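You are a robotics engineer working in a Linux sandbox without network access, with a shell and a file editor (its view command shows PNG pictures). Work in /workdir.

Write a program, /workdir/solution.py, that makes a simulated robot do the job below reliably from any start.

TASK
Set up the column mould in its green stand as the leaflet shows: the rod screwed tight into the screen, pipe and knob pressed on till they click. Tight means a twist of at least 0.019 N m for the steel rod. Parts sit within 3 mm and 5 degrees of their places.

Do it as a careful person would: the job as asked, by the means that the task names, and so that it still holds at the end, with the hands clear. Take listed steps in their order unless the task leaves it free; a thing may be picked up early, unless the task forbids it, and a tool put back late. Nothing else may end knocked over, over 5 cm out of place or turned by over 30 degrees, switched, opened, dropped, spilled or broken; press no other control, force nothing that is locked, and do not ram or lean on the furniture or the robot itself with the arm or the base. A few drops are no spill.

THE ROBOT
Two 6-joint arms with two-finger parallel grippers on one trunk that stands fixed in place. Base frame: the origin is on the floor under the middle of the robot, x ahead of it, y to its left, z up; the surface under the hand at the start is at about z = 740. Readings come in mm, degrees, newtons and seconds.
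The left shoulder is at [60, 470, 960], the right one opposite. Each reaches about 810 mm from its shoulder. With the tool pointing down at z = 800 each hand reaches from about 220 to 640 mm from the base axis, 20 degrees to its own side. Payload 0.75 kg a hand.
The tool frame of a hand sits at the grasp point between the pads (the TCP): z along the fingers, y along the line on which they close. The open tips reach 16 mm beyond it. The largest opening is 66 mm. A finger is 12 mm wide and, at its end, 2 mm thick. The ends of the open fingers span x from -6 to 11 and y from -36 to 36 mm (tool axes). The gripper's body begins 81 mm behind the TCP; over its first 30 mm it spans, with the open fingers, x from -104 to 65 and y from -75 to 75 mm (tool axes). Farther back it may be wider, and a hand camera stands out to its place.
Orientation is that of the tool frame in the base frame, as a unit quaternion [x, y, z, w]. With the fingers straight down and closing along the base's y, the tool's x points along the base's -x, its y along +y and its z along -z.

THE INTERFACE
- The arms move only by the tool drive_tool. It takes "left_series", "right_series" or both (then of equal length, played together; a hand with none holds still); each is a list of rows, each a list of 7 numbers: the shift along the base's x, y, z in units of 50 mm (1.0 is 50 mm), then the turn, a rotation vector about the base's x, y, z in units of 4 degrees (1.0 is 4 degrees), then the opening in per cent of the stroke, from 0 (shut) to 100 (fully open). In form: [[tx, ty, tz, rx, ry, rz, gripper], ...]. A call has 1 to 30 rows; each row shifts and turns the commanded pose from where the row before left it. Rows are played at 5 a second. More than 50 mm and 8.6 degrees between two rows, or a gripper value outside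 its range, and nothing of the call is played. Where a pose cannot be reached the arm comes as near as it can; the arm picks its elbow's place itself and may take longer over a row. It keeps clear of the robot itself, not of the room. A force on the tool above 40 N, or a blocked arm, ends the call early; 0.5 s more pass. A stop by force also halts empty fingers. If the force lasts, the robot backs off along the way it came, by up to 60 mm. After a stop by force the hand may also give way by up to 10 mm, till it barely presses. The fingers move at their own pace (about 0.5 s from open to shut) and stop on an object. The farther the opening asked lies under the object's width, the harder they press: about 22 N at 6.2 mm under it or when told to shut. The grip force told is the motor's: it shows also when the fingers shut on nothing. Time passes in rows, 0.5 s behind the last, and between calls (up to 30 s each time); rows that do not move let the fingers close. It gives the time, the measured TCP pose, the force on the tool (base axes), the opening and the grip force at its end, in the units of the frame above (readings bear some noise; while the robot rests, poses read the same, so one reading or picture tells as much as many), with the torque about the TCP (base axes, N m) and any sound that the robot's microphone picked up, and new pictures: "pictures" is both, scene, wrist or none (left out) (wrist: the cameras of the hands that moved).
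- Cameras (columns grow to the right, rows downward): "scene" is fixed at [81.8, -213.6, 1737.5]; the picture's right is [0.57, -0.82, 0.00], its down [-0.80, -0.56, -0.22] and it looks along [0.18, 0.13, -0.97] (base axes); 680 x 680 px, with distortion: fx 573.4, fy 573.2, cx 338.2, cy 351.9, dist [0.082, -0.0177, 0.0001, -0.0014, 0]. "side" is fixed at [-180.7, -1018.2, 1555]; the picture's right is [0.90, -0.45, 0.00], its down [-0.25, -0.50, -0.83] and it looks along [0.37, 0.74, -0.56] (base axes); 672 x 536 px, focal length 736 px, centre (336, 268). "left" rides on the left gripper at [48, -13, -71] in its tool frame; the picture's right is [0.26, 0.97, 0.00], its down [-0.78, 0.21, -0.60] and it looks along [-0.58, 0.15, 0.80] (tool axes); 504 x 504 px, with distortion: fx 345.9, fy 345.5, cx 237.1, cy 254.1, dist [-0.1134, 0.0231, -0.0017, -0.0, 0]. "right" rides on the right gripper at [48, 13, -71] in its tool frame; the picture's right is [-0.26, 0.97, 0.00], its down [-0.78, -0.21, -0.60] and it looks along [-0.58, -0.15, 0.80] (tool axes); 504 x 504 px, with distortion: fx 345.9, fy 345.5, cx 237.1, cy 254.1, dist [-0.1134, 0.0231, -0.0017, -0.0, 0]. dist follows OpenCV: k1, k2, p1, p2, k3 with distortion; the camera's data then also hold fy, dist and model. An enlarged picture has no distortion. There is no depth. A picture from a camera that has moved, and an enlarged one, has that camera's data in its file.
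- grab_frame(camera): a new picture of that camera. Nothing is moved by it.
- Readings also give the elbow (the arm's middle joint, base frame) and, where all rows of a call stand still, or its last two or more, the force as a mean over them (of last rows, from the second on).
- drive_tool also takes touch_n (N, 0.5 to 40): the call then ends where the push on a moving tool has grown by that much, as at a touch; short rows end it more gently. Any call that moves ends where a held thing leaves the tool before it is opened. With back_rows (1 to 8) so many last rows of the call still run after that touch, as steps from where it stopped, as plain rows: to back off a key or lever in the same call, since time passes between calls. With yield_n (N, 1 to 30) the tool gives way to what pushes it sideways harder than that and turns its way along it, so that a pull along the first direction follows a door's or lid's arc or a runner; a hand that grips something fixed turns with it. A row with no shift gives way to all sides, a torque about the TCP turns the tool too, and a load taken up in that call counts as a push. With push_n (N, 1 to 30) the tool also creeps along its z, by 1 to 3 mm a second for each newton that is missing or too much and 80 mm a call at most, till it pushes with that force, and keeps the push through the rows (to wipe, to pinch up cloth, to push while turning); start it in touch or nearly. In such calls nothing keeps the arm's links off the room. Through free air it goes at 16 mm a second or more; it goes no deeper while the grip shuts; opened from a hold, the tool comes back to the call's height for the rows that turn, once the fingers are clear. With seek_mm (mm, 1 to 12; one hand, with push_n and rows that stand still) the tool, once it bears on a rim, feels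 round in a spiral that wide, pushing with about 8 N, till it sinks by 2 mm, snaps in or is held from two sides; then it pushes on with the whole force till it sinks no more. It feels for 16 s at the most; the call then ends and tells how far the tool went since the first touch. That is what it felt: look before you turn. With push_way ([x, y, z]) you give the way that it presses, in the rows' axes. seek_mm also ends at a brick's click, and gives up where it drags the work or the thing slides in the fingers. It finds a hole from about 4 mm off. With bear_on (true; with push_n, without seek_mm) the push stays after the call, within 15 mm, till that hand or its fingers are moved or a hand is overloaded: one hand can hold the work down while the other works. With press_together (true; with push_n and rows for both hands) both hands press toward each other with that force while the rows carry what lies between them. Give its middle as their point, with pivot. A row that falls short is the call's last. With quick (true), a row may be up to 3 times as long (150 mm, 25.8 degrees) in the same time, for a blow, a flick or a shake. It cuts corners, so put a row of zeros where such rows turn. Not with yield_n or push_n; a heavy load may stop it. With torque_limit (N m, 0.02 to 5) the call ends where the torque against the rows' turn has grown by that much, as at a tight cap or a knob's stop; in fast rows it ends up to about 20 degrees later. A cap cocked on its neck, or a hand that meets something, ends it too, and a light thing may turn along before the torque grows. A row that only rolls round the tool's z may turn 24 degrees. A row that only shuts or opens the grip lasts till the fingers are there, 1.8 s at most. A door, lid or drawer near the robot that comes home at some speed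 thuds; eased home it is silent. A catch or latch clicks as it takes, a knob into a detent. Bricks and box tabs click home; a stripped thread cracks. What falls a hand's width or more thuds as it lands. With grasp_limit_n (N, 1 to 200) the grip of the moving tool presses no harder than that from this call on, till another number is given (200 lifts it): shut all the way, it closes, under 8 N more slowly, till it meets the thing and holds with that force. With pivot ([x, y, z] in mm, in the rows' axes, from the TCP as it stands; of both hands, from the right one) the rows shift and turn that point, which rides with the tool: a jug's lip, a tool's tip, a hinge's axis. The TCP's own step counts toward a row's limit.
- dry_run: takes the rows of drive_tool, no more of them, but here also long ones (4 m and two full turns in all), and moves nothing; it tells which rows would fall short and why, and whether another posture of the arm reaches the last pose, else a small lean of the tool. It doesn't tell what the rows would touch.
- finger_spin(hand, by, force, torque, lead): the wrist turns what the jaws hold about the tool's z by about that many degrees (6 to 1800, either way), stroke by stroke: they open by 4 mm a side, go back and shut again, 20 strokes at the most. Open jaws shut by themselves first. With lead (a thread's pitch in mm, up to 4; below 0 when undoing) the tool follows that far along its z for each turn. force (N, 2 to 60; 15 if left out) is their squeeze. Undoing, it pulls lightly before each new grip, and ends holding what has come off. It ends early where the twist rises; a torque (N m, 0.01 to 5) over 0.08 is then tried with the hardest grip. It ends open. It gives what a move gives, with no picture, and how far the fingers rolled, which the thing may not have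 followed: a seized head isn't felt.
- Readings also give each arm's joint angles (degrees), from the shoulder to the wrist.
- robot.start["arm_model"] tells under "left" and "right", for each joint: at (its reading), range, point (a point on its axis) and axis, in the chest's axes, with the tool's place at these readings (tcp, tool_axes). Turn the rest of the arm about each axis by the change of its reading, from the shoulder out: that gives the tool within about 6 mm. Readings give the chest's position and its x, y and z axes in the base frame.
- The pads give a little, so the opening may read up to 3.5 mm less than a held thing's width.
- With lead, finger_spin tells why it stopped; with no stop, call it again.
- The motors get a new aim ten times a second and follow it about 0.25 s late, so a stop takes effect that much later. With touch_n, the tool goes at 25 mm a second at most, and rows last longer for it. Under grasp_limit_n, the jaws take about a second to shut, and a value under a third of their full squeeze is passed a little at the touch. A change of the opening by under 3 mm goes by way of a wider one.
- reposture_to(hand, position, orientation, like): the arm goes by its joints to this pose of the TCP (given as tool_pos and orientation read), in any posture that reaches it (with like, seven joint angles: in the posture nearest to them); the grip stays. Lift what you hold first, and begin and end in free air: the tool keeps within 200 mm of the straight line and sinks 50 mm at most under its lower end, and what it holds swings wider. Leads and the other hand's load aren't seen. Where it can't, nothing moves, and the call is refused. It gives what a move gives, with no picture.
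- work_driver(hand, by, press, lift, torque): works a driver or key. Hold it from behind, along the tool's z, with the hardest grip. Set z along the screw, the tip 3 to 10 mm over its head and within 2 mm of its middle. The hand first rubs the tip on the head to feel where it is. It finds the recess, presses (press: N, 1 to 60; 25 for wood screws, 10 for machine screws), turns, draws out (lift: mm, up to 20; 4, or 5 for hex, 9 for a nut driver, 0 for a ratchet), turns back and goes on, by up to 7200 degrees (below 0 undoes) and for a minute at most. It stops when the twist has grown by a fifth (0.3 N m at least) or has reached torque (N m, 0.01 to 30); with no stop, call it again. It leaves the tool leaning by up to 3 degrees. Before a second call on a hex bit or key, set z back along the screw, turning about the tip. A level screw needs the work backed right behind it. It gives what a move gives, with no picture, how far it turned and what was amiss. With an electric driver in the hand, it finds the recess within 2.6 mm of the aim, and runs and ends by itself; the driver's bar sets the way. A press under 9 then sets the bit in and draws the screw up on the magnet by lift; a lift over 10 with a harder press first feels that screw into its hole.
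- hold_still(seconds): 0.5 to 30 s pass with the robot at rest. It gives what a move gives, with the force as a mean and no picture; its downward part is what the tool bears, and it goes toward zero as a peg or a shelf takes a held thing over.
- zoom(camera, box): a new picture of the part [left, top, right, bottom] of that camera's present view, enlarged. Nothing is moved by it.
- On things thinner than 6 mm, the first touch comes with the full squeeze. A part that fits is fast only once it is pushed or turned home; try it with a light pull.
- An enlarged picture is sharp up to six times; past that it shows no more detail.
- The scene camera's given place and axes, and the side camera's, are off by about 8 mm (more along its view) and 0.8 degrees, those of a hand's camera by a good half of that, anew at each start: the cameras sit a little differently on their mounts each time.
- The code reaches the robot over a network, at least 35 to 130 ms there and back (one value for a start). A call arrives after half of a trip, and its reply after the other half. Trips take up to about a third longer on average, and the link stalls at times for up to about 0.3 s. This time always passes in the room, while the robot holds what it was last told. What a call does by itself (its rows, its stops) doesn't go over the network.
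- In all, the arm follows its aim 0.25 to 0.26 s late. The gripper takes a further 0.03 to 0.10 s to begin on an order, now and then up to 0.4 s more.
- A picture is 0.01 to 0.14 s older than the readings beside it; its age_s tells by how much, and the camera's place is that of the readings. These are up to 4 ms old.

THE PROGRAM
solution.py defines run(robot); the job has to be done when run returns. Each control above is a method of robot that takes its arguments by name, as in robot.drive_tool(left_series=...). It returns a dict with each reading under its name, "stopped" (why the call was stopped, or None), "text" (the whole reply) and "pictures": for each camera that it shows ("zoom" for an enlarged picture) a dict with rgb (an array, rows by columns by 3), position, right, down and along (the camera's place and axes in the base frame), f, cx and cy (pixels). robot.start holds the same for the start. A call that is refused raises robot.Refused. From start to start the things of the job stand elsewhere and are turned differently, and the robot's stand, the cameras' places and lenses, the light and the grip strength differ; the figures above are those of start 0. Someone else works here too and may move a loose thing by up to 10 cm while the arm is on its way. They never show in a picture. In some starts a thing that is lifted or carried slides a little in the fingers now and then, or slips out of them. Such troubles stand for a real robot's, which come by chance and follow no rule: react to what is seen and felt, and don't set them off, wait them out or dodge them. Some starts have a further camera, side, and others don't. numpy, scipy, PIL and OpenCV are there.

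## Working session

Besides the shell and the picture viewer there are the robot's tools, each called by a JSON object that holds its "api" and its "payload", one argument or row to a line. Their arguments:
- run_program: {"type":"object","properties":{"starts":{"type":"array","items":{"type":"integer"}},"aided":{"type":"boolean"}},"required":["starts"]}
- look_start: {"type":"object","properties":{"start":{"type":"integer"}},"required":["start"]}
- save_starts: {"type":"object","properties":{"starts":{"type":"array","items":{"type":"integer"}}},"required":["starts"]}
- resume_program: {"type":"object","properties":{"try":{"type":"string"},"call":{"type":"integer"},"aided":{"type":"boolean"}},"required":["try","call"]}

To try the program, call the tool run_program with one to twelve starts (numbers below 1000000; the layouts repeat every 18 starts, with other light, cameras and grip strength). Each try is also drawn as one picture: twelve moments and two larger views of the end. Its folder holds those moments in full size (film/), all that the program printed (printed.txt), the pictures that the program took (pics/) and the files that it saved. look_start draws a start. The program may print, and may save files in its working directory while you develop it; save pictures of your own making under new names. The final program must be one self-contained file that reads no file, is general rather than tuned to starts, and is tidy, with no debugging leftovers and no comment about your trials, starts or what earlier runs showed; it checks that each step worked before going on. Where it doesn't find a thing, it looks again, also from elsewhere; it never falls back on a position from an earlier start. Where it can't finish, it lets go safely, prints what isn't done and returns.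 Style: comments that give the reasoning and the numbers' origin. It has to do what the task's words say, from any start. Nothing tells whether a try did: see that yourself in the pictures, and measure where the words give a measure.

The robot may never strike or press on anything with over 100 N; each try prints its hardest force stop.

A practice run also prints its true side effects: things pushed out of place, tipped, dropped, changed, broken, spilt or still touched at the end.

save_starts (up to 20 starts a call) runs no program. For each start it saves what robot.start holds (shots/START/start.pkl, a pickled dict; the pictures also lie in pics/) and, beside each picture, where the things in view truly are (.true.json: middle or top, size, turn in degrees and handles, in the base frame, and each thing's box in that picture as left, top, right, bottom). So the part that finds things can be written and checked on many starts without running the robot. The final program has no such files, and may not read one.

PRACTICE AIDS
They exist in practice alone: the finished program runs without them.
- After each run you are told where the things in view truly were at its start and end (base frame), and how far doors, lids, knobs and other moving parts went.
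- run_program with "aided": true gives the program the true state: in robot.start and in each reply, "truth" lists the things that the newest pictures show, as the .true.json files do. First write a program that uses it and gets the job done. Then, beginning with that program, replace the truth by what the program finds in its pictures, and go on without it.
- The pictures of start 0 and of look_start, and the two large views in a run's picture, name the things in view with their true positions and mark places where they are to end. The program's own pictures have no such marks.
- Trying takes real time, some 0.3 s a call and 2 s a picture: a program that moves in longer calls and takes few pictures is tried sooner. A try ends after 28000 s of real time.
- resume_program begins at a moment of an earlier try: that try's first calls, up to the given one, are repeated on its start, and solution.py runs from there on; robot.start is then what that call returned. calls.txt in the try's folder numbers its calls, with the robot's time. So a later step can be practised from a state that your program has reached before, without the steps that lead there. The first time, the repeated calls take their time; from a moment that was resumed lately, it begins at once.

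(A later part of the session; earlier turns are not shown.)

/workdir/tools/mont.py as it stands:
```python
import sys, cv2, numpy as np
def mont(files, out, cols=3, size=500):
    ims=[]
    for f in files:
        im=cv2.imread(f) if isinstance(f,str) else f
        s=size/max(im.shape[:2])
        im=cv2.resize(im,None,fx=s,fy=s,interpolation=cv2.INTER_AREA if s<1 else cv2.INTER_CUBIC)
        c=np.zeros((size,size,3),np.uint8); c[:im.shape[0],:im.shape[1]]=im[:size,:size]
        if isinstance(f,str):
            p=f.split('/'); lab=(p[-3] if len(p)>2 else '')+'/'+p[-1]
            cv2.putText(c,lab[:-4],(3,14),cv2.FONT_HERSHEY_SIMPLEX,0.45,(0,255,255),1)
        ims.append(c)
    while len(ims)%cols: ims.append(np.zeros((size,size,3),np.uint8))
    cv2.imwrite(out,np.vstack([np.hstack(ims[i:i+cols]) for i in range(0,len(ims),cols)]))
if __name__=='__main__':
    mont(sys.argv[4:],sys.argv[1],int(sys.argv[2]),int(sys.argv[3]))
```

```bash
cd /workdir && cat src/b_vision.py
```

```text
# ---------------------------------------------------------------- pictures

class View:
    """A picture with its camera's model."""

    def __init__(self, picture):
        self.rgb = np.ascontiguousarray(picture["rgb"], np.uint8)
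        self.pos = np.array(picture["position"], float)
        self.axes = Rotation.from_matrix([picture[k] for k in ("right", "down", "along")]).as_matrix()
        self.f = np.array([picture["f"], picture.get("fy", picture["f"])], float)
        self.centre = np.array([picture["cx"], picture["cy"]]) - 0.5
        self.dist = np.array(picture.get("dist", np.zeros(5)), float)
        self.size = np.array(self.rgb.shape[1::-1])
        self.smooth = cv2.GaussianBlur(self.rgb.astype(np.float32), (0, 0), 0.7)
        self.blind = np.zeros(self.rgb.shape[:2], np.uint8)

    def project(self, points):
        local = (np.asarray(points, float) - self.pos) @ self.axes.T
        depth = np.maximum(local[..., 2], 1.0)
        x, y = local[..., 0] / depth, local[..., 1] / depth
        k1, k2, p1, p2, k3 = self.dist
        r2 = np.minimum(x * x + y * y, 2.0)  # the lens model only holds within the picture
        k = 1 + r2 * (k1 + r2 * (k2 + r2 * k3))
        bent = [x * k + 2 * p1 * x * y + p2 * (r2 + 2 * x * x), y * k + p1 * (r2 + 2 * y * y) + 2 * p2 * x * y]
        return np.stack(bent, -1) * self.f + self.centre

    def ray(self, pixels):
        flat = (np.asarray(pixels, float) - self.centre) / self.f
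        straight = cv2.undistortPoints(flat.reshape(-1, 1, 2), np.eye(3), self.dist).reshape(flat.shape)
        return unit(np.concatenate([straight, np.ones(flat.shape[:-1] + (1,))], -1) @ self.axes)

    def on_level(self, pixels, z):
        ray = self.ray(pixels)
        return self.pos + ray * (z - self.pos[2]) / np.minimum(ray[..., 2:], -0.01)

    def scale(self, point):
        """Pixels to the millimetre at a point."""
        return self.f[0] / max((point - self.pos) @ self.axes[2], 20.0)

    def sample(self, image, pixels):
        at = np.rint(np.clip(pixels, 0, self.size - 1)).astype(int)
        return image[at[..., 1], at[..., 0]]

    def shows(self, pixels):
        inside = ((pixels > 3) & (pixels < self.size - 4)).all(-1)
        return inside & (self.sample(self.blind, pixels) == 0)

    def normals(self, points, tangents):
        """Where edge points lie in the picture, and the edges' normals there."""
        pixels = self.project(points)
        return pixels, unit(self.project(points + 0.1 * tangents) - pixels)[:, ::-1] * [1, -1]

    def nearest_edges(self, pixels, normals, reach):
        """Along each normal: how far off the best colour step lies (px), and its strength."""
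        steps = np.arange(-reach - 1, reach + 1.01, 0.5)
        line = 0
        for aside in (-1.5, 0, 1.5):
            start = pixels + aside * normals[:, ::-1] * [1, -1]
            at = (start[:, None] + steps[:, None] * normals[:, None]).astype(np.float32)
            line = line + cv2.remap(self.smooth, at[..., 0], at[..., 1], cv2.INTER_CUBIC,
                                    borderMode=cv2.BORDER_REPLICATE) / 3
        slope = norm(line[:, 2:] - line[:, :-2])
        steps, middle = steps[2:-2], slope[:, 1:-1]
        peak = (middle >= slope[:, 2:]) & (middle > slope[:, :-2])
        best = (peak * np.sqrt(middle) * np.exp(-(steps / reach) ** 2)).argmax(1)
        rows = np.arange(len(pixels))
        a, b, c = (slope[rows, best + i] for i in range(3))
        vertex = np.clip(0.25 * (a - c) / np.minimum(a - 2 * b + c, -1e-6), -0.25, 0.25)
        return steps[best] + vertex, b * peak[rows, best]

    def likely_shifts(self, points, tangents, slack, depth_slack, count=3):
        """The shifts, within the slack (mm), that best lay a set of edge points on edges."""
        middle = points.mean(0)
        scale, sight = self.scale(middle), unit(middle - self.pos)
        pixels, normals = self.normals(points, tangents)
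        step = max(1.5, slack * scale / 16)
        soft = cv2.GaussianBlur(np.sqrt(self.smooth), (0, 0), 0.8 * step)  # the root lifts dark edges
        du, dv = (cv2.Sobel(soft, -1, *order) * step for order in ((1, 0), (0, 1)))
        side = np.arange(-np.ceil(slack * scale / step), slack * scale / step + 1) * step / scale
        across = np.stack(np.meshgrid(side, side), -1).reshape(-1, 2) @ self.axes[:2]
        growth = norm(self.project(points + sight) - pixels).mean()
        layers = int(min(6, np.ceil(depth_slack * growth / step)))
        shifts = np.vstack([across + d * sight for d in np.linspace(-depth_slack, depth_slack, 2 * layers + 1)])
        at = self.project(points + shifts[:, None])
        du, dv = self.sample(du, at), self.sample(dv, at)
        normals = normals.astype(np.float32)
        over = norm(du * normals[:, :1] + dv * normals[:, 1:])
        along = norm(du * normals[:, 1:] - dv * normals[:, :1])
        score = ((over - along) / (over + along + 4) * self.shows(at)).sum(1)
        found = []
        for _ in range(count):
            best = score.argmax()
            found.append(shifts[best])
            score[norm(at[:, ::8] - at[best, ::8]).mean(1) < 2.5 * step] = -np.inf
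        return found


def section_edges(section, eye):
    """Edge points of a solid of revolution seen from eye, in its own axes.

    Gives points, tangents and whether each is an outline (one face turned to the eye and one away)
    rather than a crease, which only shows by its shading.
    """
    along = np.roll(section, -1, 0) - section
    way = unit(along)
    around = (np.arange(96) + 0.5) * 2 * np.pi / 96
    far, bearing = np.hypot(*eye[:2]), np.arctan2(eye[1], eye[0])
    facing = (way[:, 1:] * (far * np.cos(around - bearing) - section[:, :1])
              - way[:, :1] * (eye[2] - section[:, 1:])) > 0
    rows = []
    for i, (r, h) in enumerate(section):
        bend = np.degrees(np.arctan2(way[i - 1, 0] * way[i, 1] - way[i - 1, 1] * way[i, 0], way[i - 1] @ way[i]))
        outline = (facing[i] != facing[i - 1]) & (bend > 0)
        keep = (outline | (facing[i] & facing[i - 1] & (abs(bend) > 35))) & (r > 0)
        keep &= np.arange(96) % (1 if r > 10 else 3) == 0
        c, s = np.cos(around[keep]), np.sin(around[keep])
        rows.append(np.c_[r * c, r * s, h + 0 * c, -s, c, 0 * c, outline[keep]])
        if way[i, 1] > 0.1 and norm(along[i]) > 3:
            graze = (r + way[i, 0] / way[i, 1] * (eye[2] - h)) / max(far, 1e-6)
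            count = min(int(norm(along[i]) / 2), 24)
            rs, hs = (section[i] + (np.arange(count)[:, None] + 0.5) / count * along[i]).T
            for sign in (1, -1) if abs(graze) < 1 else ():
                c, s = np.cos(bearing + sign * np.arccos(graze)), np.sin(bearing + sign * np.arccos(graze))
                rest = np.tile([way[i, 0] * c, way[i, 0] * s, way[i, 1], 1], (count, 1))
                rows.append(np.c_[rs * c, rs * s, hs, rest])
    rows = np.vstack(rows)
    return rows[:, :3], rows[:, 3:6], rows[:, 6] > 0


def hides(body, eye, points):
    """Which of the points the body hides from the eye."""
    axes = basis(body.axis)
    p = (points - body.foot) @ axes.T
    length, d = norm(eye - points), unit(eye - points) @ axes.T
    hit = np.zeros(len(p), bool)
    for section in SECTIONS[body.name]:
        for (r0, h0), (r1, h1) in zip(section, np.roll(section, -1, 0)):
            if h0 == h1:
                t = (h0 - p[:, 2]) / (d[:, 2] + 1e-12)
                r = norm(p[:, :2] + t[:, None] * d[:, :2])
                hit |= (t > 0.6) & (t < length) & ((r - r0) * (r - r1) < 0)
            elif max(r0, r1) > 0:
                k = (r1 - r0) / (h1 - h0)
                r = r0 + k * (p[:, 2] - h0)
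                a = (d[:, :2] ** 2).sum(1) - (k * d[:, 2]) ** 2 + 1e-12
                b = (p[:, :2] * d[:, :2]).sum(1) - k * d[:, 2] * r
                square = b * b - a * ((p[:, :2] ** 2).sum(1) - r * r)
                for sign in (1, -1):
                    t = (sign * np.sqrt(np.maximum(square, 0)) - b) / a
                    h = p[:, 2] + t * d[:, 2]
                    hit |= (square > 1e-3) & (t > 0.6) & (t < length) & ((h - h0) * (h - h1) < 0)
    return hit


def visible_edges(view, body, others):
    axes = basis(body.axis)
    eye = axes @ (view.pos - body.foot)
    points, tangents, outline = map(np.concatenate, zip(*(section_edges(s, eye) for s in SECTIONS[body.name])))
    keep = np.ones(len(points), bool)
    if body.name == "screen":  # its boss is a hexagon: good for hiding things, but not round
        keep = np.abs(norm(points[:, :2]) - 7.9) > 0.1
    points, tangents = points @ axes + body.foot, tangents @ axes
    keep &= view.shows(view.project(points))
    for solid in (body, *others):
        keep[keep] = ~hides(solid, view.pos, points[keep])
    return points[keep], tangents[keep], outline[keep]


def edge_step(view, points, tangents, weights, motions, reach, prior, pull):
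    """One robust least-squares step of some motions that lays edge points on the picture's edges.

    prior @ step = pull is what is known beforehand. Also gives which points lay on an edge already.
    """
    pixels, normals = view.normals(points, tangents)
    off, strength = view.nearest_edges(pixels, normals, reach)
    effect = np.stack([((view.project(points + 1e-3 * m) - pixels) * normals).sum(1) * 1e3 for m in motions], 1)
    step = np.zeros(len(motions))
    for spread in reach / np.array([1.5, 3, 5, 5]):
        w = weights * np.minimum(strength / 8, 1) / (1 + ((off - effect @ step) / spread) ** 2)
        step = np.linalg.lstsq(np.vstack([effect * w[:, None], prior]), np.r_[off * w, pull], rcond=None)[0]
    return step, (np.abs(off) < 1) & (strength > 2.5)


def fit(view, guess, others=(), slack=4.0, height=None, tilt=3.0):
    """Fits a part's edges to a picture. Gives the body and the share of its outline that matched.

    slack and height (mm) and tilt (degrees) say how far off the guess may be; others may hide it.
    """
    height = slack if height is None else height
    points, tangents, outline = visible_edges(view, guess, others)
    if outline.sum() < 12:
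        return guess, 0.0
    pivot = guess.offset(points[outline].mean(0))[1]
    some = np.flatnonzero(outline)[::max(1, outline.sum() // 70)]
    best, best_score, best_share = guess, 0, 0.0
    for shift in view.likely_shifts(points[some], tangents[some], slack, height):
        body, share, score = guess.moved(shift), 0.0, 0
        for reach in (7, 5, 4, 3, 2, 2, 2):
            p, t, is_outline = visible_edges(view, body, others)
            if is_outline.sum() < 12:
                score = 0
                break
            axes, middle = basis(body.axis), body.at(pivot)
            motions = [*axes, *(np.radians(np.cross(a, p - middle)) for a in axes[:2])]
            trust = 1 / np.array([slack, slack, height, tilt, tilt])
            back = np.r_[axes @ (guess.at(pivot) - middle), axes[:2] @ np.degrees(np.cross(body.axis, guess.axis))]
            weights = np.where(is_outline, 1.0, 0.3 * (reach <= 3))
            step, matched = edge_step(view, p, t, weights, motions, reach, np.diag(trust), trust * back)
            axis = turn(step[3:] @ axes[:2]) @ body.axis
            body = Body(body.name, middle + step[:3] @ axes - pivot * axis, axis)
            share = matched[is_outline].mean()
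            score = share + 0.3 * matched.mean()
        if score > best_score:
            best, best_score, best_share = body, score, share
        if best_share > 0.9:
            break
    return best, best_share
```

```bash
cd /workdir && cat src/c_arm.py
```

```text
# ---------------------------------------------------------------- the arms

# A hand camera's nominal place and axes in the right tool's frame (the left is its mirror image).
CAMERA_PLACE = np.array([48.05, 12.83, -70.83])
CAMERA_AXES = np.array([[-0.2562, 0.9666, 0.0004], [-0.7758, -0.2054, -0.5966], [-0.5766, -0.1531, 0.8026]])
# The three straight edges that outline a finger in that camera: (x, distance outward from the pad, z).
FINGER_EDGES = np.array([[(8.40, 3.42, 14), (17.51, 21.83, -30)],
                         [(-0.5, 0, 16.42), (6.5, 0, 16.66)],
                         [(-2.74, 0.22, 14), (-21.96, 5.52, -40)]])
# A box round a finger, likewise: corners at the tip, then at the root.
FINGER_HULL = np.array([[(8, 0, 16.6), (8, 2.5, 16.6), (-2, 2.5, 16.6), (-2, 0, 16.6)],
                        [(23.7, 7.5, -60), (23.7, 34.4, -60), (-29, 34.4, -60), (-29, 7.5, -60)]])
# Balls (x, y, z, radius) round a finger, and round the rail, camera, camera housing and motor.
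FINGER_BALLS = np.array([(3, 3, 8, 8), (2, 10, -20, 17), (0, 17, -55, 26.0)])
HAND_BALLS = np.array([(0, 50, -108, 30), (0, -50, -108, 30), (48, 13, -76, 20), (-76, 0, -108, 32),
                       (-35, 0, -112, 30), (0, 0, -112, 34), (0, 0, -150, 42.0)])
STROKE = 66.0
LINK, HAND = 303.0, 200.0  # upper arm or forearm, and wrist to TCP, from the arm model
JOINTS = [0, 1, 3, 4, 5, 6]  # the third of the seven readings is a dummy
SHOULDER = 1
# Measured by creeping each joint to and fro: how far (degrees) its aim must lead it before
# friction gives way, and its motor's torque (N m) for each degree of lead.
PLAY = np.array([0.13, 1.0, 0.22, 0.1, 0.14, 0.12])
STIFFNESS = np.array([4.0, 2.3, 10.0, 1.2, 2.8, 0.6])


class Arm:
    """One arm with its camera.

    Poses are in the frame in which this arm's readings are right. The room is a few millimetres
    and degrees off in that frame, so whatever the hand works on is measured with its own camera.
    """

    def __init__(self, robot, side):
        self.robot, self.side = robot, side
        start = robot.start
        model, chest = start["arm_model"][side], np.array(start["chest position"])
        self.zero = np.array(model["at"])[JOINTS]
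        self.limits = np.array(model["range"])[JOINTS]
        self.pivots = np.array(model["point"])[JOINTS] + chest
        self.hinges = unit(np.array(model["axis"])[JOINTS])
        self.zero_pos = np.array(model["tcp"]) + chest
        self.zero_rot = Rotation.from_matrix(np.transpose(model["tool_axes"])).as_matrix()
        self.shoulder = self.pivots[SHOULDER]
        self.aim = np.zeros(6)  # the commanded pose, as joint angles
        self.read(start)
        self.rebase(self.q)
        self.load = None        # the held part, in the tool frame
        self.grip = STROKE
        self.sign = 1 if side == "right" else -1
        mirror = np.diag([1, self.sign, 1])
        self.camera_place = mirror @ CAMERA_PLACE
        self.camera_axes = np.diag([self.sign, 1, 1]) @ Rotation.from_matrix(CAMERA_AXES).as_matrix() @ mirror

    def read(self, reply):
        self.reply = reply
        self.pos = np.array(reply[self.side + "_tool_pos"], float)
        self.rot = Rotation.from_quat(reply[self.side + "_orientation"]).as_matrix()
        self.width = reply[self.side + "_width"]
        self.q = self.solve(self.pos, self.rot, np.array(reply[self.side + "_joint angles"])[JOINTS])
        # The force reading stands for the first three motors' torques (as if it acted at the wrist),
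        # the torque reading for the last three. That tells how far each motor's aim leads its joint.
        jacobian = self.jacobian([0, 0, -HAND])
        self.lead = -np.r_[reply[self.side + "_ft_force"] @ np.degrees(jacobian[:3, :3]) / 1000,
                           reply[self.side + "_torque"] @ jacobian[3:, 3:]] / STIFFNESS
        self.sag = self.aim - self.q - self.lead

    def rebase(self, aim):
        """Corrects the record of the commanded pose."""
        self.aim, self.sag = aim, self.sag + aim - self.aim

    def forward(self, q):
        """Tool position, axes and Jacobian (mm and degrees for each degree) at joint angles q."""
        rot, shift, hinges, pivots = np.eye(3), np.zeros(3), [], []
        for hinge, pivot, step in zip(self.hinges, self.pivots, turn(self.hinges * (q - self.zero)[:, None])):
            hinges.append(rot @ hinge)
            pivots.append(rot @ pivot + shift)
            shift = shift + rot @ (pivot - step @ pivot)
            rot = rot @ step
        pos = rot @ self.zero_pos + shift
        return pos, rot @ self.zero_rot, np.c_[np.radians(np.cross(hinges, pos - np.array(pivots))), hinges].T

    def jacobian(self, point):
        """The present Jacobian of a point that rides with the tool."""
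        jacobian = self.forward(self.q)[2]
        jacobian[:3] += np.radians(np.cross(jacobian[3:].T, self.rot @ point)).T
        return jacobian

    def push(self):
        """The least force (N) with which the tool presses down: the shoulder's, less its friction."""
        return 1000 * (STIFFNESS * (self.lead - PLAY))[SHOULDER] / norm((self.pos - self.shoulder)[:2])

    def solve(self, pos, rot, q):
        for _ in range(30):
            p, r, jacobian = self.forward(q)
            error = np.r_[pos - p, turn_of(rot @ r.T)]
            if np.abs(error).max() < 0.005:
                break
            step = np.linalg.solve(jacobian.T @ jacobian + 1e-3 * np.eye(6), jacobian.T @ error)
            q = q + step * min(1, 15 / np.abs(step).max())
        return q

    def drive(self, aims, **options):
        """Plays a list of joint aims as rows; a leap is split so as to keep within a row's limits."""
        rows = []
        pos, rot, _ = self.forward(self.aim)
        for aim in aims:
            p, r, _ = self.forward(aim)
            shift, spin = p - pos, turn_of(r @ rot.T)
            count = int(max(norm(shift) / 48, norm(spin) / 8.4)) + 1
            row = [*(shift / 50 / count), *(spin / 4 / count), np.clip(100 * self.grip / STROKE, 0, 100)]
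            rows += [[float(v) for v in row]] * count
            pos, rot = p, r
        self.aim = aims[-1]
        for i in range(0, len(rows), 30):
            self.read(self.robot.drive_tool(**{self.side + "_series": rows[i:i + 30]}, **options))
            if self.reply["stopped"]:
                self.rebase(self.q)
                return False
        return True

    def follow(self, poses, pace=25.0):
        """Goes straight from pose to pose at pace mm a row, each joint's aim leading it by its play."""
        q, lead, aims = self.q, self.lead, []
        for (start, start_rot), (pos, rot) in zip([(self.pos, self.rot)] + poses, poses):
            shift, spin = pos - start, turn_of(rot @ start_rot.T)
            count = int(max(norm(shift) / pace, norm(spin) / 7)) + 1
            for share in np.arange(1, count + 1) / count:
                last, q = q, self.solve(start + share * shift, turn(share * spin) @ start_rot, q)
                lead = np.clip(lead + 4 * PLAY * (q - last), -PLAY, PLAY)
                aims.append(q + self.sag + lead)
        return self.drive(aims + aims[-1:])

    def move(self, pos, rot=None, pace=25.0):
        return self.follow([(pos, self.rot if rot is None else rot)], pace)

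    def links(self, pos, rot):
        """Where elbow and wrist are at a tool pose."""
        wrist = pos - HAND * rot[:, 2]
        way, span = unit(wrist - self.shoulder), norm(wrist - self.shoulder)
        rise = np.sqrt(max(LINK ** 2 - span ** 2 / 4, 0))
        return (self.shoulder + wrist) / 2 + rise * unit(UP - way * way[2]), wrist

    def strain(self, pos, rot):
        """0 for an easy pose, 1 for an awkward one; it soars toward a straight elbow or wrist."""
        elbow, wrist = self.links(pos, rot)
        span, forearm = norm(wrist - self.shoulder), unit(wrist - elbow)
        bend = np.degrees(np.arcsin(-rot[:, 2] @ unit(UP - forearm * forearm[2])))
        return max(span - 470, 0) ** 2 / 80 ** 2 + max(span - 580, 0) + max(25 - bend, 0) ** 3 / 10 ** 3

    def balls(self, pos, rot, width):
        """Balls (x, y, z, radius) that cover hand, forearm and load at a tool pose."""
        fingers = FINGER_BALLS + [0, width / 2, 0, 0]
        balls = [HAND_BALLS * [1, self.sign, 1, 1], fingers, fingers * [1, -1, 1, 1]]
        if self.load:
            radius, height = RADIUS[self.load.name], HEIGHT[self.load.name]
            balls += [[*self.load.at(h), radius] for h in np.arange(min(radius, height) * 0.7, height, 20)]
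        balls = np.vstack(balls)
        balls[:, :3] = balls[:, :3] @ rot.T + pos
        return np.vstack([balls, np.c_[np.linspace(*self.links(pos, rot), 7), np.full(7, 45)]])

    def nudge(self, held, line, down=0.0, press=0.0, roll=0.0, aside=0.0):
        """One small step that steers a body (tool frame) toward another's axis by the readings.

        It also goes down (mm), presses harder (N) and rolls clockwise (degrees). Each call scatters
        by some 0.4 mm and tilts come late and by jumps, so only a share of the error is taken out.
        """
        body = self.from_tool(held)
        foot = body.foot - 0.5 * (line.offset(body.foot)[0] - aside) - down * line.axis
        rot = turn(-roll * line.axis) @ turn(0.25 * turn_of(swing(body.axis, line.axis))) @ self.rot
        step = self.solve(foot - rot @ held.foot, rot, self.q) - self.q
        step[:3] -= (press * np.degrees(line.axis @ self.jacobian(held.foot)[:3]) / 1000 / STIFFNESS)[:3]
        return self.drive(list(self.aim + np.linspace(0, step, 2 + int(abs(roll) / 8))[1:]))

    def feed(self, held, line, height, force, step=2.0, search=0.0):
        """Lowers a body (tool frame) along another's axis, circling by the search radius (mm).

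        Ends at that height over the other's foot (True), or pressing with that force (False).
        """
        now, gone = line.offset(self.from_tool(held).foot)[1], step * (self.push() < 1)
        for i in range(90):
            if now < height + 0.5 or (self.push() > force and gone < 0.25 * step):
                break
            # What the tool fell short by in the last step is asked for as force: 0.5 N a mm.
            ahead = min(step, now - height)
            gone = min(gone, ahead)
            press = 0.5 * (ahead - gone) * (self.push() < force)
            if not self.nudge(held, line, gone, press, aside=search * level(100 * i)):
                break
            last, now = now, line.offset(self.from_tool(held).foot)[1]
            gone = np.clip(0.4 * gone + 0.6 * (last - now), 0, step)
            dbg(self, f'feed miss {line.offset(self.from_tool(held).foot)[0][:2]} h {now:.1f} push {self.push():.1f}')
        return now < height + 0.5

    def roll_to(self, degrees):
        """Turns the last joint alone."""
        aim = np.r_[self.aim[:5], degrees]
        return self.drive(list(np.linspace(self.aim, aim, 2 + int(abs(degrees - self.aim[5]) / 8.3))[1:]))

    def true_roll(self):
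        """Makes the tool roll without wobble.

        The commanded pose is never told, and the record of it is a degree or so askew. In the tool's
        frame that error stays the same all the way round, while the sag averages out.
        """
        for way in (1, -1):
            errors = []
            for degrees in (-135, -45, 45, 135):
                self.roll_to(way * degrees)
                pos, rot, _ = self.forward(self.aim)
                errors.append(turn_of(rot.T @ self.rot))
            self.rebase(self.solve(pos, rot @ turn(np.mean(errors, 0)), self.aim))

    def set_grip(self, width, **options):
        self.grip = width
        self.drive([self.aim] * 3, **options)

    def to_tool(self, body):
        return body.moved(-self.rot.T @ self.pos, self.rot.T)

    def from_tool(self, body):
        return body.moved(self.pos, self.rot)

    def mount(self, view):
        """Gives a hand picture its calibrated place, and blinds it where the fingers are."""
        view.pos, view.axes = self.pos + self.rot @ self.camera_place, self.camera_axes @ self.rot.T
        for side in (1, -1):
            slices = (np.linspace(*FINGER_HULL, 8) + [0, self.width / 2, 0]) * [1, side, 1]
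            pixels = np.clip(view.project(slices @ self.rot.T + self.pos), -2e4, 2e4).astype(np.int32)
            for i in range(7):
                cv2.fillConvexPoly(view.blind, cv2.convexHull(pixels[i:i + 2].reshape(-1, 2)), 1)
        view.blind = cv2.dilate(view.blind, np.ones((2 * int(view.f[0] / 85) + 1,) * 2, np.uint8))
        return view

    def look(self):
        self.lens = self.robot.grab_frame(camera=self.side)["pictures"][self.side]
        return self.mount(View(self.lens))

    def look_closely(self, *bodies):
        """An enlarged picture that frames these parts."""
        wide = self.mount(View(self.lens))
        points = np.vstack([b.surface(margin=6) for b in bodies])
        pixels = np.clip(wide.project(points), 0, wide.size)
        half = np.clip(np.ptp(pixels, axis=0).max() / 2, wide.size[0] / 12, wide.size[0] / 2)
        middle = np.clip((pixels.min(0) + pixels.max(0)) / 2, half, wide.size - half)
        box = [int(v) for v in (*(middle - half), *(middle + half))]
        return self.mount(View(self.robot.zoom(camera=self.side, box=box)["pictures"]["zoom"]))

    def calibrate(self):
        """Finds how the camera sits on its mount from the outlines of the open fingers."""
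        view = self.look()
        view.pos, view.axes, view.blind[:] = self.camera_place, self.camera_axes, 0
        lines = [(edge + [0, self.width / 2, 0]) * [1, side, 1] for edge in FINGER_EDGES for side in (1, -1)]
        points = np.vstack([np.linspace(a, b, 20) for a, b in lines])
        tangents = np.repeat([unit(b - a) for a, b in lines], 20, 0)
        seen = view.shows(view.project(points))
        view.pos = view.pos - view.likely_shifts(points[seen], tangents[seen], 11, 16, count=1)[0]
        twist = np.zeros(3)
        for reach in (10, 7, 5, 3, 2, 2, 2):
            seen = view.shows(view.project(points))
            motions = [*np.eye(3), *(np.radians(np.cross(a, points - view.pos)) for a in np.eye(3))]
            step, matched = edge_step(view, points, tangents, seen, motions, reach,
                                      np.diag([0.02] * 3 + [0.7] * 3), np.r_[0, 0, 0, -0.7 * twist])
            twist += step[3:]
            view.pos, view.axes = view.pos - step[:3], view.axes @ turn(step[3:])
        if matched[seen].mean() < 0.75:
            return False
        self.camera_place, self.camera_axes = view.pos, view.axes
        return True
```

```bash
cd /workdir && cat src/d_find.py src/e_work.py
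```

```text
# ---------------------------------------------------------------- finding things by colour

# Hue (degrees), how far it may stray, and least saturation, all relative to the grey of the table.
PAINTS = {"stand": (151, 25, 0.15), "screen": (32, 13, 0.55), "guide": (207, 20, 0.3),
          "collar": (53, 9, 0.6), "knob": (3, 14, 0.4), "holder": (39, 9, 0.28)}
# Half the width of what is sure to have that colour, and of all of it: the holder's foot is square.
FOOTPRINT = {name: (0.9 * r, r) for name, r in RADIUS.items()} | {"holder": (40, 64)}


def grid(low, high, step):
    """Points on the table."""
    x, y = np.meshgrid(*(np.arange(a, b, step) for a, b in zip(low[:2], high[:2])), indexing="ij")
    return np.stack([x, y, np.full(x.shape, TABLE)], -1)


AREA_STEP = 5
AREA = grid((170, -600), (800, 600), AREA_STEP)  # all that the hands can reach in front of the robot


class Colours:
    """A picture's colours relative to the table's, which takes out exposure and colour cast."""

    def __init__(self, view, table):
        self.view = view
        logs, pixels = np.log(view.smooth + 8), view.project(table.reshape(-1, 3))
        seen = view.shows(pixels)
        logs -= np.median(view.sample(logs, pixels[seen] if seen.any() else pixels), 0)
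        red, yellow = logs @ [1, -0.5, -0.5], logs @ [0, 0.866, -0.866]
        self.light, self.saturation = logs.mean(-1), np.hypot(red, yellow)
        self.hue = np.degrees(np.arctan2(yellow, red))

    def spot(self, name, places):
        """Of these places, the one where the part's colour is best ringed by bare table, and how well."""
        view, places = self.view, places.reshape(-1, 1, 3)
        ring = np.array([level(a) for a in range(0, 360, 15)])
        # The outline runs round the foot on the near side and round the top on the far side.
        rise = np.clip(0.5 + 2 * unit((places - view.pos) * [1, 1, 0])[:, 0] @ ring.T, 0, 1)[..., None]
        top = UP * (10 if name in ("stand", "holder", "screen") else HEIGHT[name])
        inner, outer = FOOTPRINT[name]
        on = view.project(places + inner * ring + top)
        off = view.project(np.hstack([places + (outer + gap) * ring + rise * top for gap in (10, 18)]))

        light = view.sample(self.light, off)
        ground = np.clip(np.median(light, 1, keepdims=True), -0.5, 0.3)
        bare = (np.abs(light - ground + 0.07) < 0.27) & (view.sample(self.saturation, off) < 0.15)
        spread = np.ones((2 * int(2.5 * view.scale(places.mean((0, 1))) + 0.8) + 1,) * 2, np.uint8)
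        if name in PAINTS:
            hue, stray, saturation = PAINTS[name]
            mask = (np.abs((self.hue - hue + 180) % 360 - 180) < stray) & (self.saturation > saturation)
            painted = view.sample(cv2.dilate(mask.astype(np.uint8), spread), on)
        else:
            contrast = {"cup": -0.6, "pipe": 0.4}[name]
            extreme = view.sample(cv2.dilate(np.where(self.saturation < 0.2, self.light / contrast, -9), spread), on)
            painted = extreme - ground / contrast > 1

        def share(good, pixels):
            seen = view.shows(pixels)
            return (good * seen).sum(1) / np.maximum(seen.sum(1), 0.6 * seen.shape[1])

        score = share(painted, on) ** 3 * share(bare, off) ** 1.5
        found = []
        while len(found) < 4 and score.max() > 0.2:
            away = norm(places[:, 0] - places[score.argmax(), 0])
            plateau = (score >= 0.9 * score.max()) & (away < 25)
            found.append((Body(name, places[plateau, 0].mean(0), UP), score.max()))
            score[away < outer + 20] = 0
        return found

# ---------------------------------------------------------------- handling

PINCH = np.array([3.0, 0.0, 11.0])  # where the pads bear, in the tool frame
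# For each part: the height over its foot at which it is pinched, and its width there.
GRIPS = {"stand": (21, 6.5), "cup": (18, 58.6), "screen": (14, 14), "rod": (155, 8), "pipe": (101, 52),
         "guide": (11, 58.6), "collar": (32, 58.6), "knob": (14, 28)}
# The height of each part's foot over the stand's foot in the finished mould.
SEATS = {"cup": 14, "screen": 18, "rod": 35, "pipe": 18, "guide": 119, "collar": 130, "knob": 200}


def opening(name):
    return min(STROKE, GRIPS[name][1] + 26)


class Bench:
    """Both arms, and a map of what stands on the table."""

    def __init__(self, robot):
        self.robot = robot
        self.left, self.right = Arm(robot, "left"), Arm(robot, "right")
        self.things = {}

    def obstacles(self, but=()):
        """Upright cylinders (x, y, radius, top)."""
        rows = []
        for name, body in self.things.items():
            if name not in but:
                steps = {"stand": [(70, 12), (40, 24)], "holder": [(64, 12), (18, 48)]}
                for radius, height in steps.get(name, [(RADIUS[name], HEIGHT[name])]):
                    rows.append([*body.foot[:2], radius, body.foot[2] + height])
        return np.array(rows)

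    def crowding(self, arm, pos, rot, width, obstacles):
        """0 where a pose leaves 35 mm of room, 1 at about 20 mm (the map's error), then soaring."""
        balls = arm.balls(pos, rot, width)[:, None]
        aside = norm(balls[..., :2] - obstacles[:, :2]) - obstacles[:, 2]
        gap = np.hypot(np.maximum(aside, 0), np.maximum(balls[..., 2] - obstacles[:, 3], 0)) - balls[..., 3]
        return (max(35 - gap.min(), 0) / 15) ** 4

    def stance(self, arm, name, point, lean, rise, but):
        """The cost and tool axes of the best yaw for pinching at a point and rising from there."""
        radial, obstacles, options = heading(point - arm.shoulder), self.obstacles(but), []
        for yaw in range(-105, 106, 15):
            rot = downward(radial + yaw, lean)
            poses = [(point + UP * up - rot @ PINCH, rot) for up in (0, rise)]
            cost = arm.strain(*poses[0]) + 0.5 * arm.strain(*poses[1]) + (yaw / 120) ** 2 + (lean / 40) ** 2
            options.append((cost + self.crowding(arm, *poses[0], opening(name), obstacles), rot))
        return min(options, key=lambda option: option[0])

    def travel(self, arm, pos, rot):
        """Goes to a pose in free air by the lowest and shortest way that is clear."""
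        def yaw(p, r):
            radial = heading(p - arm.shoulder)
            return radial + (heading(r[:, 1]) - 90 - radial + 180) % 360 - 180

        spin = UP * (yaw(pos, rot) - yaw(arm.pos, arm.rot))
        rest = turn_of(turn(-spin) @ rot @ arm.rot.T)
        shares = np.linspace(0, 1, 3 + int(max(norm(pos - arm.pos) / 30, norm(spin) / 20)))
        rots = [turn(s * spin) @ turn(s * rest) @ arm.rot for s in shares]
        side, obstacles, options = unit(np.cross(UP, pos - arm.pos)), self.obstacles(), []
        for top in min(pos[2], arm.pos[2]) + np.arange(0, 330, 40):
            for bulge in (0, 70, -70, 140, -140):
                path = []
                for s, r in zip(shares, rots):
                    p = arm.pos + s * (pos - arm.pos) + side * bulge * np.sin(np.pi * s)
                    p[2] = max(p[2], top)
                    wrist = p - HAND * r[:, 2] - arm.shoulder
                    p[:2] -= unit(wrist[:2]) * max(norm(wrist[:2]) - np.sqrt(max(590 ** 2 - wrist[2] ** 2, 0)), 0)
                    path.append((p, r))
                points = np.array([arm.pos, *(p for p, _ in path), pos])
                cost = norm(np.diff(points, axis=0)).sum() / 300 + np.maximum(200 - points[:, 0], 0).max() / 10
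                cost += sum(self.crowding(arm, p, r, arm.width, obstacles) + 0.1 * arm.strain(p, r) for p, r in path)
                options.append((cost, path))
        return arm.follow(min(options, key=lambda option: option[0])[1] + [(pos, rot)], pace=32)

    def sight(self, arm, guess, slack, others=()):
        view = arm.look()
        body, share = fit(view, guess, others, slack=slack, height=min(slack, 12))
        return body

    def pick(self, arm, name, rot):
        body = self.things[name]
        height, width = GRIPS[name]
        top = HEIGHT[name]
        off = (lambda r: 33 * r[:, 1]) if name == "stand" else (lambda r: 0)
        arm.grip = opening(name)
        self.travel(arm, body.at(top + 55) - rot @ PINCH + off(rot), rot)
        body = self.sight(arm, self.refind(name), 25)
        arm.move(body.at(top + 22) - rot @ PINCH + off(rot), rot, 15)
        body, share = fit(arm.look_closely(body), body, slack=6)
        rot = swing(UP, body.axis) @ rot
        jaws = Body(name, PINCH - rot.T @ (off(rot) + 0 * body.axis), rot.T @ body.axis)
        arm.move(body.at(top + 8) - rot @ PINCH + off(rot), rot, 6)
        arm.feed(jaws, body, height, 3, step=4)
        ashow(arm, 'at grasp')
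        arm.set_grip(0)
        ashow(arm, 'gripped')
        arm.load = arm.to_tool(body)
        del self.things[name]
        return body

    def park(self, arm):
        self.travel(arm, arm.shoulder + [260, 0, 80], downward(0))
```

```bash
cd /workdir && cat tools/dev.py exp/common.py build.sh show.sh
```

```text
# ================= development hooks (not in the final program)
import pickle, time, os
np.set_printoptions(precision=2, suppress=True, linewidth=200)
DEV = dict(n=0, calls=0, log=[], views=[], verbose=True)
def truth(r):
    out = {}
    for t in r.get('truth', []):
        out[t['name'].split()[-1]] = t
    return out
def tbody(T, n):
    return Body(n, np.array([*T[n]['centre'][:2], T[n]['foot_top_z'][0]], float), UP)
def tshow(r, *names):
    T = truth(r)
    print('   TRUE', '; '.join(f"{n} {T[n]['centre']} z{T[n]['foot_top_z']} tilt {T[n]['tilt']} yaw {T[n]['yaw']}" for n in names if n in T))
def draw(view, body, others, im):
    p, t, o = visible_edges(view, body, others)
    if len(p):
        px, nr = view.normals(p, t); off, st = view.nearest_edges(px, nr, 2)
        for a, g, k in zip(px, (np.abs(off) < 1) & (st > 2.5), o):
            cv2.circle(im, tuple(np.rint(a * 16).astype(int)), 12 if k else 6, (255, 255, 0) if g else (255, 0, 255), -1, cv2.LINE_AA, 4)
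def canvas(view):
    return (255 * (view.rgb[..., ::-1] / 255) ** 0.7).astype(np.uint8).copy()
_fit = fit
def fit(view, guess, others=(), *a, **k):
    body, share = _fit(view, guess, others, *a, **k)
    if not hasattr(view, 'im'):
        view.im = canvas(view); DEV['n'] += 1; view.tag = f"v{DEV['calls']:04d}"; view.fits = []
    draw(view, body, others, view.im); cv2.imwrite(view.tag + '.jpg', view.im)
    pack = lambda b: (b.name, b.foot, b.axis)
    view.fits.append((pack(guess), [pack(o) for o in others], a, k, pack(body), share))
    pickle.dump(dict(png=cv2.imencode('.png', view.rgb)[1], blind=cv2.imencode('.png', view.blind)[1], fits=view.fits,
                     **{n: getattr(view, n) for n in ('pos', 'axes', 'f', 'centre', 'dist')}), open(view.tag + '.pkl', 'wb'))
    if DEV['verbose']:
        print(f"   {view.tag} fit {body.name} {body.foot} tilt {np.degrees(body.axis[:2])} q {share:.2f} moved {body.foot - guess.foot}")
    return body, share
class Spy:
    def __init__(self, robot):
        self._r = robot; self.start = robot.start; self.Refused = robot.Refused; self.last = robot.start
    def __getattr__(self, name):
        f = getattr(self._r, name)
        def call(**k):
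            DEV['calls'] += 1
            r = f(**k); self.last = r
            if name not in ('grab_frame', 'zoom'):
                ex = [l for l in r['text'].split('\n') if not l.startswith(('left_', 'right_', 'left joints', 'right joints', 'chest', 'time'))]
                if ex or r['stopped']: print(f"   [{DEV['calls']} {name} t={r.get('time')}] stopped={r['stopped']}", ex)
            return r
        return call
def ashow(a, tag=''):
    r = a.reply
    print(f"   [{DEV['calls']} t={r['time']}] {tag} {a.side} p {a.pos} z-axis {np.degrees(a.rot[:2, 2])} F {np.array(r[a.side + '_ft_force'])} T {r[a.side + '_torque']} w {a.width} {r[a.side + '_grasp_force']} aim-q-sag {a.aim - a.q - a.sag}")
def dbg(a, tag):
    if DEV['verbose']:
        r = a.reply; print(f"   [{DEV['calls']}] {tag} lean {np.degrees(a.rot[:2, 2])} F {np.array(r[a.side + '_ft_force'])} Tz {r[a.side + '_torque'][2]}")
def refind(self, name):
    r = self.robot.hold_still(seconds=0.5) if False else self.robot.last
    T = truth(r)
    return tbody(T, name) if name in T else self.things[name]
Bench.refind = refind
def plan(B, name, rise=50):
    st = B.things['stand']; b = B.things[name]; h = GRIPS[name][0]
    opts = []
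    for arm in (B.left, B.right):
        for lean in range(0, 56, 5):
            c1, r1 = B.stance(arm, name, b.at(h), lean, 60, [name])
            c2, r2 = B.stance(arm, name, st.at(h + SEATS[name]), lean, rise, [name, 'stand'] + B.built)
            opts.append((c1 + c2, arm, lean, r1, r2))
    c, arm, lean, r1, r2 = min(opts, key=lambda o: o[0]); print('PLAN', name, arm.side, lean, c)
    return arm, r1, r2
def inhand(arm, also=(), others=()):
    v = arm.look_closely(arm.from_tool(arm.load), *also); b, q = fit(v, arm.from_tool(arm.load), others, slack=5, tilt=4); arm.load = arm.to_tool(b); print('   load', arm.load.foot, arm.load.axis); return v
def over(arm, st, h):
    rot = swing(arm.rot @ arm.load.axis, st.axis) @ arm.rot
    return st.at(h) - rot @ arm.load.foot, rot
def setup(robot, cal=None, grips=(66, 66)):
    robot = Spy(robot); B = Bench(robot); R, L = B.right, B.left; B.built = []
    L.grip, R.grip = grips
    for a in (L, R):
        if cal:
            a.camera_place, a.camera_axes = np.array(cal[a.side][0]), turn(cal[a.side][1]); a.look()
        else:
            if a.width < 60: a.set_grip(66)
            a.calibrate()
    if not cal: print('CAL =', {a.side: (a.camera_place.round(3).tolist(), turn_of(a.camera_axes).round(3).tolist()) for a in (L, R)})
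    T = truth(robot.grab_frame(camera='scene')); T.update(truth(robot.start)); B.things = {n: tbody(T, n) for n in SECTIONS if n in T}; print(list(B.things))
    return robot, B, L, R
def fixed_zoom(robot, cam, point, radius, tag):
    v = View(robot.grab_frame(camera=cam)['pictures'][cam]); m = v.project(point); h = radius * v.scale(point)
    z = robot.zoom(camera=cam, box=[int(x) for x in (*(m - h), *(m + h))])['pictures']['zoom']; cv2.imwrite(tag + '.png', z['rgb'][..., ::-1])
def save(v, tag):
    cv2.imwrite(tag + '.png', v.rgb[..., ::-1])
    pickle.dump(dict(png=cv2.imencode('.png', v.rgb)[1], blind=cv2.imencode('.png', v.blind)[1], fits=[], **{n: getattr(v, n) for n in ('pos', 'axes', 'f', 'centre', 'dist')}), open(tag + '.pkl', 'wb'))
def peek(B, arm, point, dist=130, lean=50, side=0):
    rot = downward(heading(point - arm.shoulder) + side, lean)
    d = unit(arm.camera_axes[2] - 0.45 * arm.camera_axes[1])
    B.travel(arm, point - rot @ (arm.camera_place + dist * d), rot)

CAL = {'left': ([55.055, -10.24, -70.287], [31.005, 23.892, -72.071]), 'right': ([44.519, 10.069, -61.218], [25.643, 33.213, -100.827])}
def tt(robot, *names, cam='right'):
    tshow(robot.last, *names)
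#!/bin/bash
cat src/[a-z]_*.py tools/dev.py "$@" > solution.py && python3 -m py_compile solution.py
#!/bin/bash
d=${D:-$(ls -d runs/* | tail -1)}; echo $d; cut -c1-${W:-260} $d/printed.txt | grep -v '^\.\.\.' | grep -v '^ *$'
python3 tools/mont.py tmp/a.png ${1:-4} ${2:-330} $(ls $d/v*.jpg $d/*.png 2>/dev/null | grep -v film.png)
```

```bash
cd /workdir && for f in t4 t5 t6 t7 t8 t9 t10; do echo "=== $f"; cat exp/$f.py; done; cat tools/lay.py
```

```text
=== t4
def run(robot):
    robot, B, L, R = setup(robot, CAL, (66, 18))
    R.set_grip(30)
    R.true_roll(); R.roll_to(-155)
    cup = Body('cup', np.array([361.5, -33.7, 753.3]), UP); sc = Body('screen', cup.at(4), UP); rod = Body('rod', cup.at(22), UP)
    def st():
        r = R.reply; T = truth(robot.last); h = R.from_tool(R.load); print(DEV['calls'], 'roll', R.q[5].round(0), *cup.offset(h.foot)[0][:2].round(1), cup.offset(h.foot)[1].round(1), 'push', R.push().round(1), r['right_torque'][2], R.width, *[(T[n]['centre'], T[n]['yaw'], T[n]['tilt']) for n in ('rod', 'screen')], T['cup']['yaw'])
    for i in range(4):
        v = R.look_closely(rod, cup)
        rod, q = fit(v, rod, [sc, cup], slack=8, height=4)
        cup, q = fit(v, cup, [sc, rod], slack=8); sc, q = fit(v, Body('screen', cup.at(4), cup.axis), [cup, rod], slack=5, height=1, tilt=1)
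        print('rod in tool', R.to_tool(rod).at(155), 'rod on screen', sc.offset(rod.foot), 'screen in cup', cup.offset(sc.foot))
        jaws = Body('rod', np.array([2.5, 0, 11 + 155]), -UP)
        for k in range(3): R.nudge(jaws, rod)
        print('rod in tool', R.to_tool(rod).at(155))
        R.set_grip(0); R.load = R.to_tool(rod)
        inhand(R, [cup], [sc, cup]); print('held', R.load.at(155), R.width)
        if R.width < 3: break
        DEV['verbose'] = False
        R.feed(R.load, cup, 10, 3)
        while R.q[5] < 125:
            if not R.nudge(R.load, cup, press=0.6 * (4 - R.push()), roll=39): break
            st()
        DEV['verbose'] = True
        R.move(R.pos); R.set_grip(24); R.roll_to(-155); st()
    R.move(R.pos + UP * 50); R.load = None
    R.roll_to(0)
    B.things['rod'] = rod
    B.park(R)
    print('.' * 3000)
=== t5
def run(robot):
    robot, B, L, R = setup(robot, CAL, (66, 24))
    rng = np.random.default_rng(0)
    for arm, p, yaw, lean in ((R, [420, -120, 990], 150, 0), (R, [420, -120, 990], 0, 0), (L, [420, 100, 880], 0, 20)):
        p = np.array(p, float)
        if arm is L: B.park(R)
        rot = downward(heading(p - arm.shoulder) + yaw, lean)
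        B.travel(arm, p, rot)
        print(arm.side, yaw, lean, 'q', arm.q, 'first', arm.pos - p)
        for k in range(5):
            t = p + rng.uniform(-5, 5, 3); s = ''
            for it in range(4):
                arm.move(t, rot, 3)
                s += f" | {np.round(arm.pos - t, 1)} {norm(turn_of(arm.rot @ rot.T)[:2]):.1f} L{arm.lead[1]:.1f}"
            print(s)
        a = arm.pos.copy(); arm.read(robot.hold_still(seconds=10)); print('after 10 s', arm.pos - a, arm.lead)
    print('.' * 3000)
=== t6
def run(robot):
    robot, B, L, R = setup(robot, CAL, (66, 24)); B.built = ['cup', 'screen', 'rod']
    print([k for k in robot.hold_still(seconds=1)])
    arm, r1, r2 = plan(B, 'pipe', 215)
    DEV['verbose'] = False
    b = B.pick(arm, 'pipe', r1)
    DEV['verbose'] = True
    arm.move(arm.pos + UP * 40, pace=8); inhand(arm); tt(robot, 'pipe')
    st = B.things['stand']
    B.travel(arm, st.at(240) - r2 @ arm.load.foot - 10 * r2[:, 0] * [1, 1, 0], r2); ashow(arm)
    v = inhand(arm, [st, B.things['rod']]); held = arm.from_tool(arm.load)
    rod, q = fit(v, B.things['rod'], [held], slack=15)
    st, q = fit(v, Body('stand', rod.at(-35), rod.axis), [held, rod, Body('cup', rod.at(-21), rod.axis)], slack=8)
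    tt(robot, 'pipe', 'rod')
    p, rot = over(arm, st, 225); arm.move(p, rot, 5)
    p, rot = over(arm, st, 70); arm.move(p, rot, 10); ashow(arm); tt(robot, 'pipe', 'rod')
    cup = Body('cup', st.at(14), st.axis)
    v = inhand(arm, [st]); held = arm.from_tool(arm.load)
    st, q = fit(v, st, [held, cup], slack=8)
    v = arm.look_closely(cup)
    cup, q = fit(v, Body('cup', st.at(14), st.axis), [held, st], slack=3, tilt=1); held, q = fit(v, held, [], slack=1, tilt=0.5)
    tt(robot, 'pipe', 'rod', 'cup', 'screen')
    print('load', arm.load, 'st', st, 'cup', cup)
    p, rot = over(arm, cup, 38); arm.move(p, rot, 5)
    arm.feed(arm.load, cup, 0, 4)
    inhand(arm, [st], [cup]); tt(robot, 'pipe', 'rod', 'cup', 'screen')
    print('.' * 3000)
=== t7
def run(robot):
    robot, B, L, R = setup(robot, CAL, (0, 24)); arm = L
    arm.load = Body('pipe', np.array([56.95, -0.08, 96.5]), unit([-0.52, 0, -0.85]))
    for f in (3, 6, 9, 12, 15, 18, 22, 26):
        r = robot.drive_tool(left_series=[[0, 0, 0, 0, 0, 0, 0]] * 12, push_n=f, push_way=[0, 0, -1], pictures='wrist'); arm.read(r)
        ashow(arm, f'push {f} {arm.push():.1f}'); tt(robot, 'pipe', 'rod', 'screen', 'cup')
        if r['stopped']: break
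    inhand(arm)
    print('.' * 3000)
=== t8
def run(robot):
    robot, B, L, R = setup(robot, CAL, (0, 24)); arm = L
    L.drive([L.aim - L.lead * [0, 1, 0, 0, 0, 0] + [0, 0.5, 0, 0, 0, 0]]); L.set_grip(66); tt(robot, 'pipe', 'rod', 'screen', 'cup')
    L.move(L.pos - 60 * L.rot[:, 2], pace=10); B.park(L)
    rod = B.things['rod']; rot = downward(heading(rod.foot - R.shoulder)); R.grip = 40
    B.travel(R, rod.at(200) - rot @ PINCH, rot)
    R.look(); v = R.look_closely(rod, B.things['pipe'])
    pipe, q = fit(v, B.things['pipe'], [rod, B.things['cup']], slack=15)
    rod, q = fit(v, Body('rod', pipe.at(15), pipe.axis), [pipe], slack=8)
    jaws = Body('rod', PINCH, -UP)
    DEV['verbose'] = False
    R.move(rod.at(183) - rot @ PINCH, rot, 6)
    R.feed(jaws, rod, 155, 3, step=4); print('rod in tool', R.to_tool(rod).at(155))
    R.set_grip(0); R.look(); print(DEV['calls'], R.width); tt(robot, 'pipe', 'rod', 'screen', 'cup')
    p0 = R.pos.copy()
    R.move(p0 + UP * 6, pace=2); ashow(R); tt(robot, 'pipe', 'rod', 'screen', 'cup')
    for i in range(16):
        R.move(p0 + UP * 6 + level(60 * i) * min(1 + 0.3 * i, 4), rot, pace=2); print(DEV['calls'], R.pos - p0); tt(robot, 'pipe', 'screen')
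    print('.' * 3000)
=== t9
def run(robot):
    robot, B, L, R = setup(robot, CAL, (66, 0)); arm = R
    R.set_grip(66); tt(robot, 'pipe', 'rod', 'screen', 'cup')
    rod = B.things['rod']; rot = downward(heading(rod.foot - R.shoulder))
    R.look(); v = R.look_closely(B.things['pipe'])
    pipe, q = fit(v, B.things['pipe'], [rod, B.things['cup']], slack=15)
    rot = swing(UP, pipe.axis) @ rot
    jaws = Body('rod', PINCH, -UP)
    DEV['verbose'] = False
    R.move(pipe.at(125) - rot @ PINCH, rot, 6)
    v = R.look_closely(pipe); pipe, q = fit(v, pipe, [rod, B.things['cup']], slack=5)
    DEV['verbose'] = True
    R.feed(jaws, pipe, 106, 3, step=3); print('pipe in tool', R.to_tool(pipe).at(106))
    R.set_grip(0); R.load = R.to_tool(pipe); inhand(R, [], [rod]); print(DEV['calls'], R.width); tt(robot, 'pipe', 'rod', 'screen', 'cup')
    for f in (3, 6, 9, 12, 15, 18, 22, 26, 30):
        r = robot.drive_tool(right_series=[[0, 0, 0, 0, 0, 0, 0]] * 12, push_n=f, pictures='wrist'); arm.read(r)
        ashow(arm, f'push {f} {arm.push():.1f}'); tt(robot, 'pipe', 'rod')
        if r['stopped'] or 'click' in r['text']: print(r['text'], [k for k in r]); break
    arm.read(robot.hold_still(seconds=1)); ashow(arm)
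    inhand(arm, [], [rod])
    print('.' * 3000)
=== t10
def run(robot):
    robot, B, L, R = setup(robot, CAL, (66, 0)); B.built = ['cup', 'screen', 'rod', 'pipe']
    R.rebase(R.q + R.lead); R.move(R.pos); R.set_grip(66); R.move(R.pos + UP * 110, pace=12); B.park(R)
    for name, rise, lo in (('guide', 110, 105), ('collar', 100, 110), ('knob', 40, 180)):
        arm, r1, r2 = plan(B, name, rise)
        DEV['verbose'] = False
        b = B.pick(arm, name, r1)
        DEV['verbose'] = True
        arm.move(arm.pos + UP * 40, pace=8); inhand(arm)
        st = B.things['stand']
        stack = lambda st: [st] + [Body(n, st.at(SEATS[n]), st.axis) for n in B.built]
        B.travel(arm, st.at(235) - r2 @ arm.load.foot - 25 * r2[:, 0] * [1, 1, 0], r2)
        v = inhand(arm, [B.things['rod']]); held = arm.from_tool(arm.load)
        rod, q = fit(v, B.things['rod'], [held] + [s for s in stack(st) if s.name != 'rod'], slack=15, height=8)
        p, rot = over(arm, rod, 187); arm.move(p, rot, 5)
        DEV['verbose'] = name == 'knob'
        ok = arm.feed(arm.load, rod, lo - 35, 4 if name != 'knob' else 10, step=3 if name != 'knob' else 1.5)
        DEV['verbose'] = True
        print(ok, 'height over stand foot', rod.offset(arm.from_tool(arm.load).foot)[1] + 35)
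        inhand(arm); tt(robot, name, 'rod', 'pipe')
        arm.move(arm.pos); arm.set_grip(opening(name)); B.things[name] = arm.from_tool(arm.load); arm.load = None; B.built.append(name)
        arm.move(arm.pos + UP * (1000 - arm.pos[2]), pace=12); fit(arm.look_closely(B.things[name]), B.things[name], [rod]); tt(robot, name, 'rod', 'pipe')
        B.park(arm)
    print('.' * 3000)
import json,glob,numpy as np,pickle
def layout(n):
    T={}
    for k in (n,n+18,n+36):
        for f in glob.glob(f'shots/{k}/pics/*.true.json'):
            d=json.load(open(f))
            for t in (d if isinstance(d,list) else d.get('things',d.get('truth'))):
                T.setdefault(t['name'].split()[-1],t)
    return T
if __name__=='__main__':
    S={'R':np.array([60,-470]),'L':np.array([60,470])}
    for n in range(18):
        T=layout(n)
        print(n,' '.join(f"{k[:4]}:{np.hypot(*(np.array(T[k]['centre'][:2])-S['L'])):.0f}/{np.hypot(*(np.array(T[k]['centre'][:2])-S['R'])):.0f}" for k in ['stand','cup','screen','rod','pipe','guide','collar','knob']))
    s=pickle.load(open('shots/0/start.pkl','rb'))
    print(s['arm_model']['right'])
```

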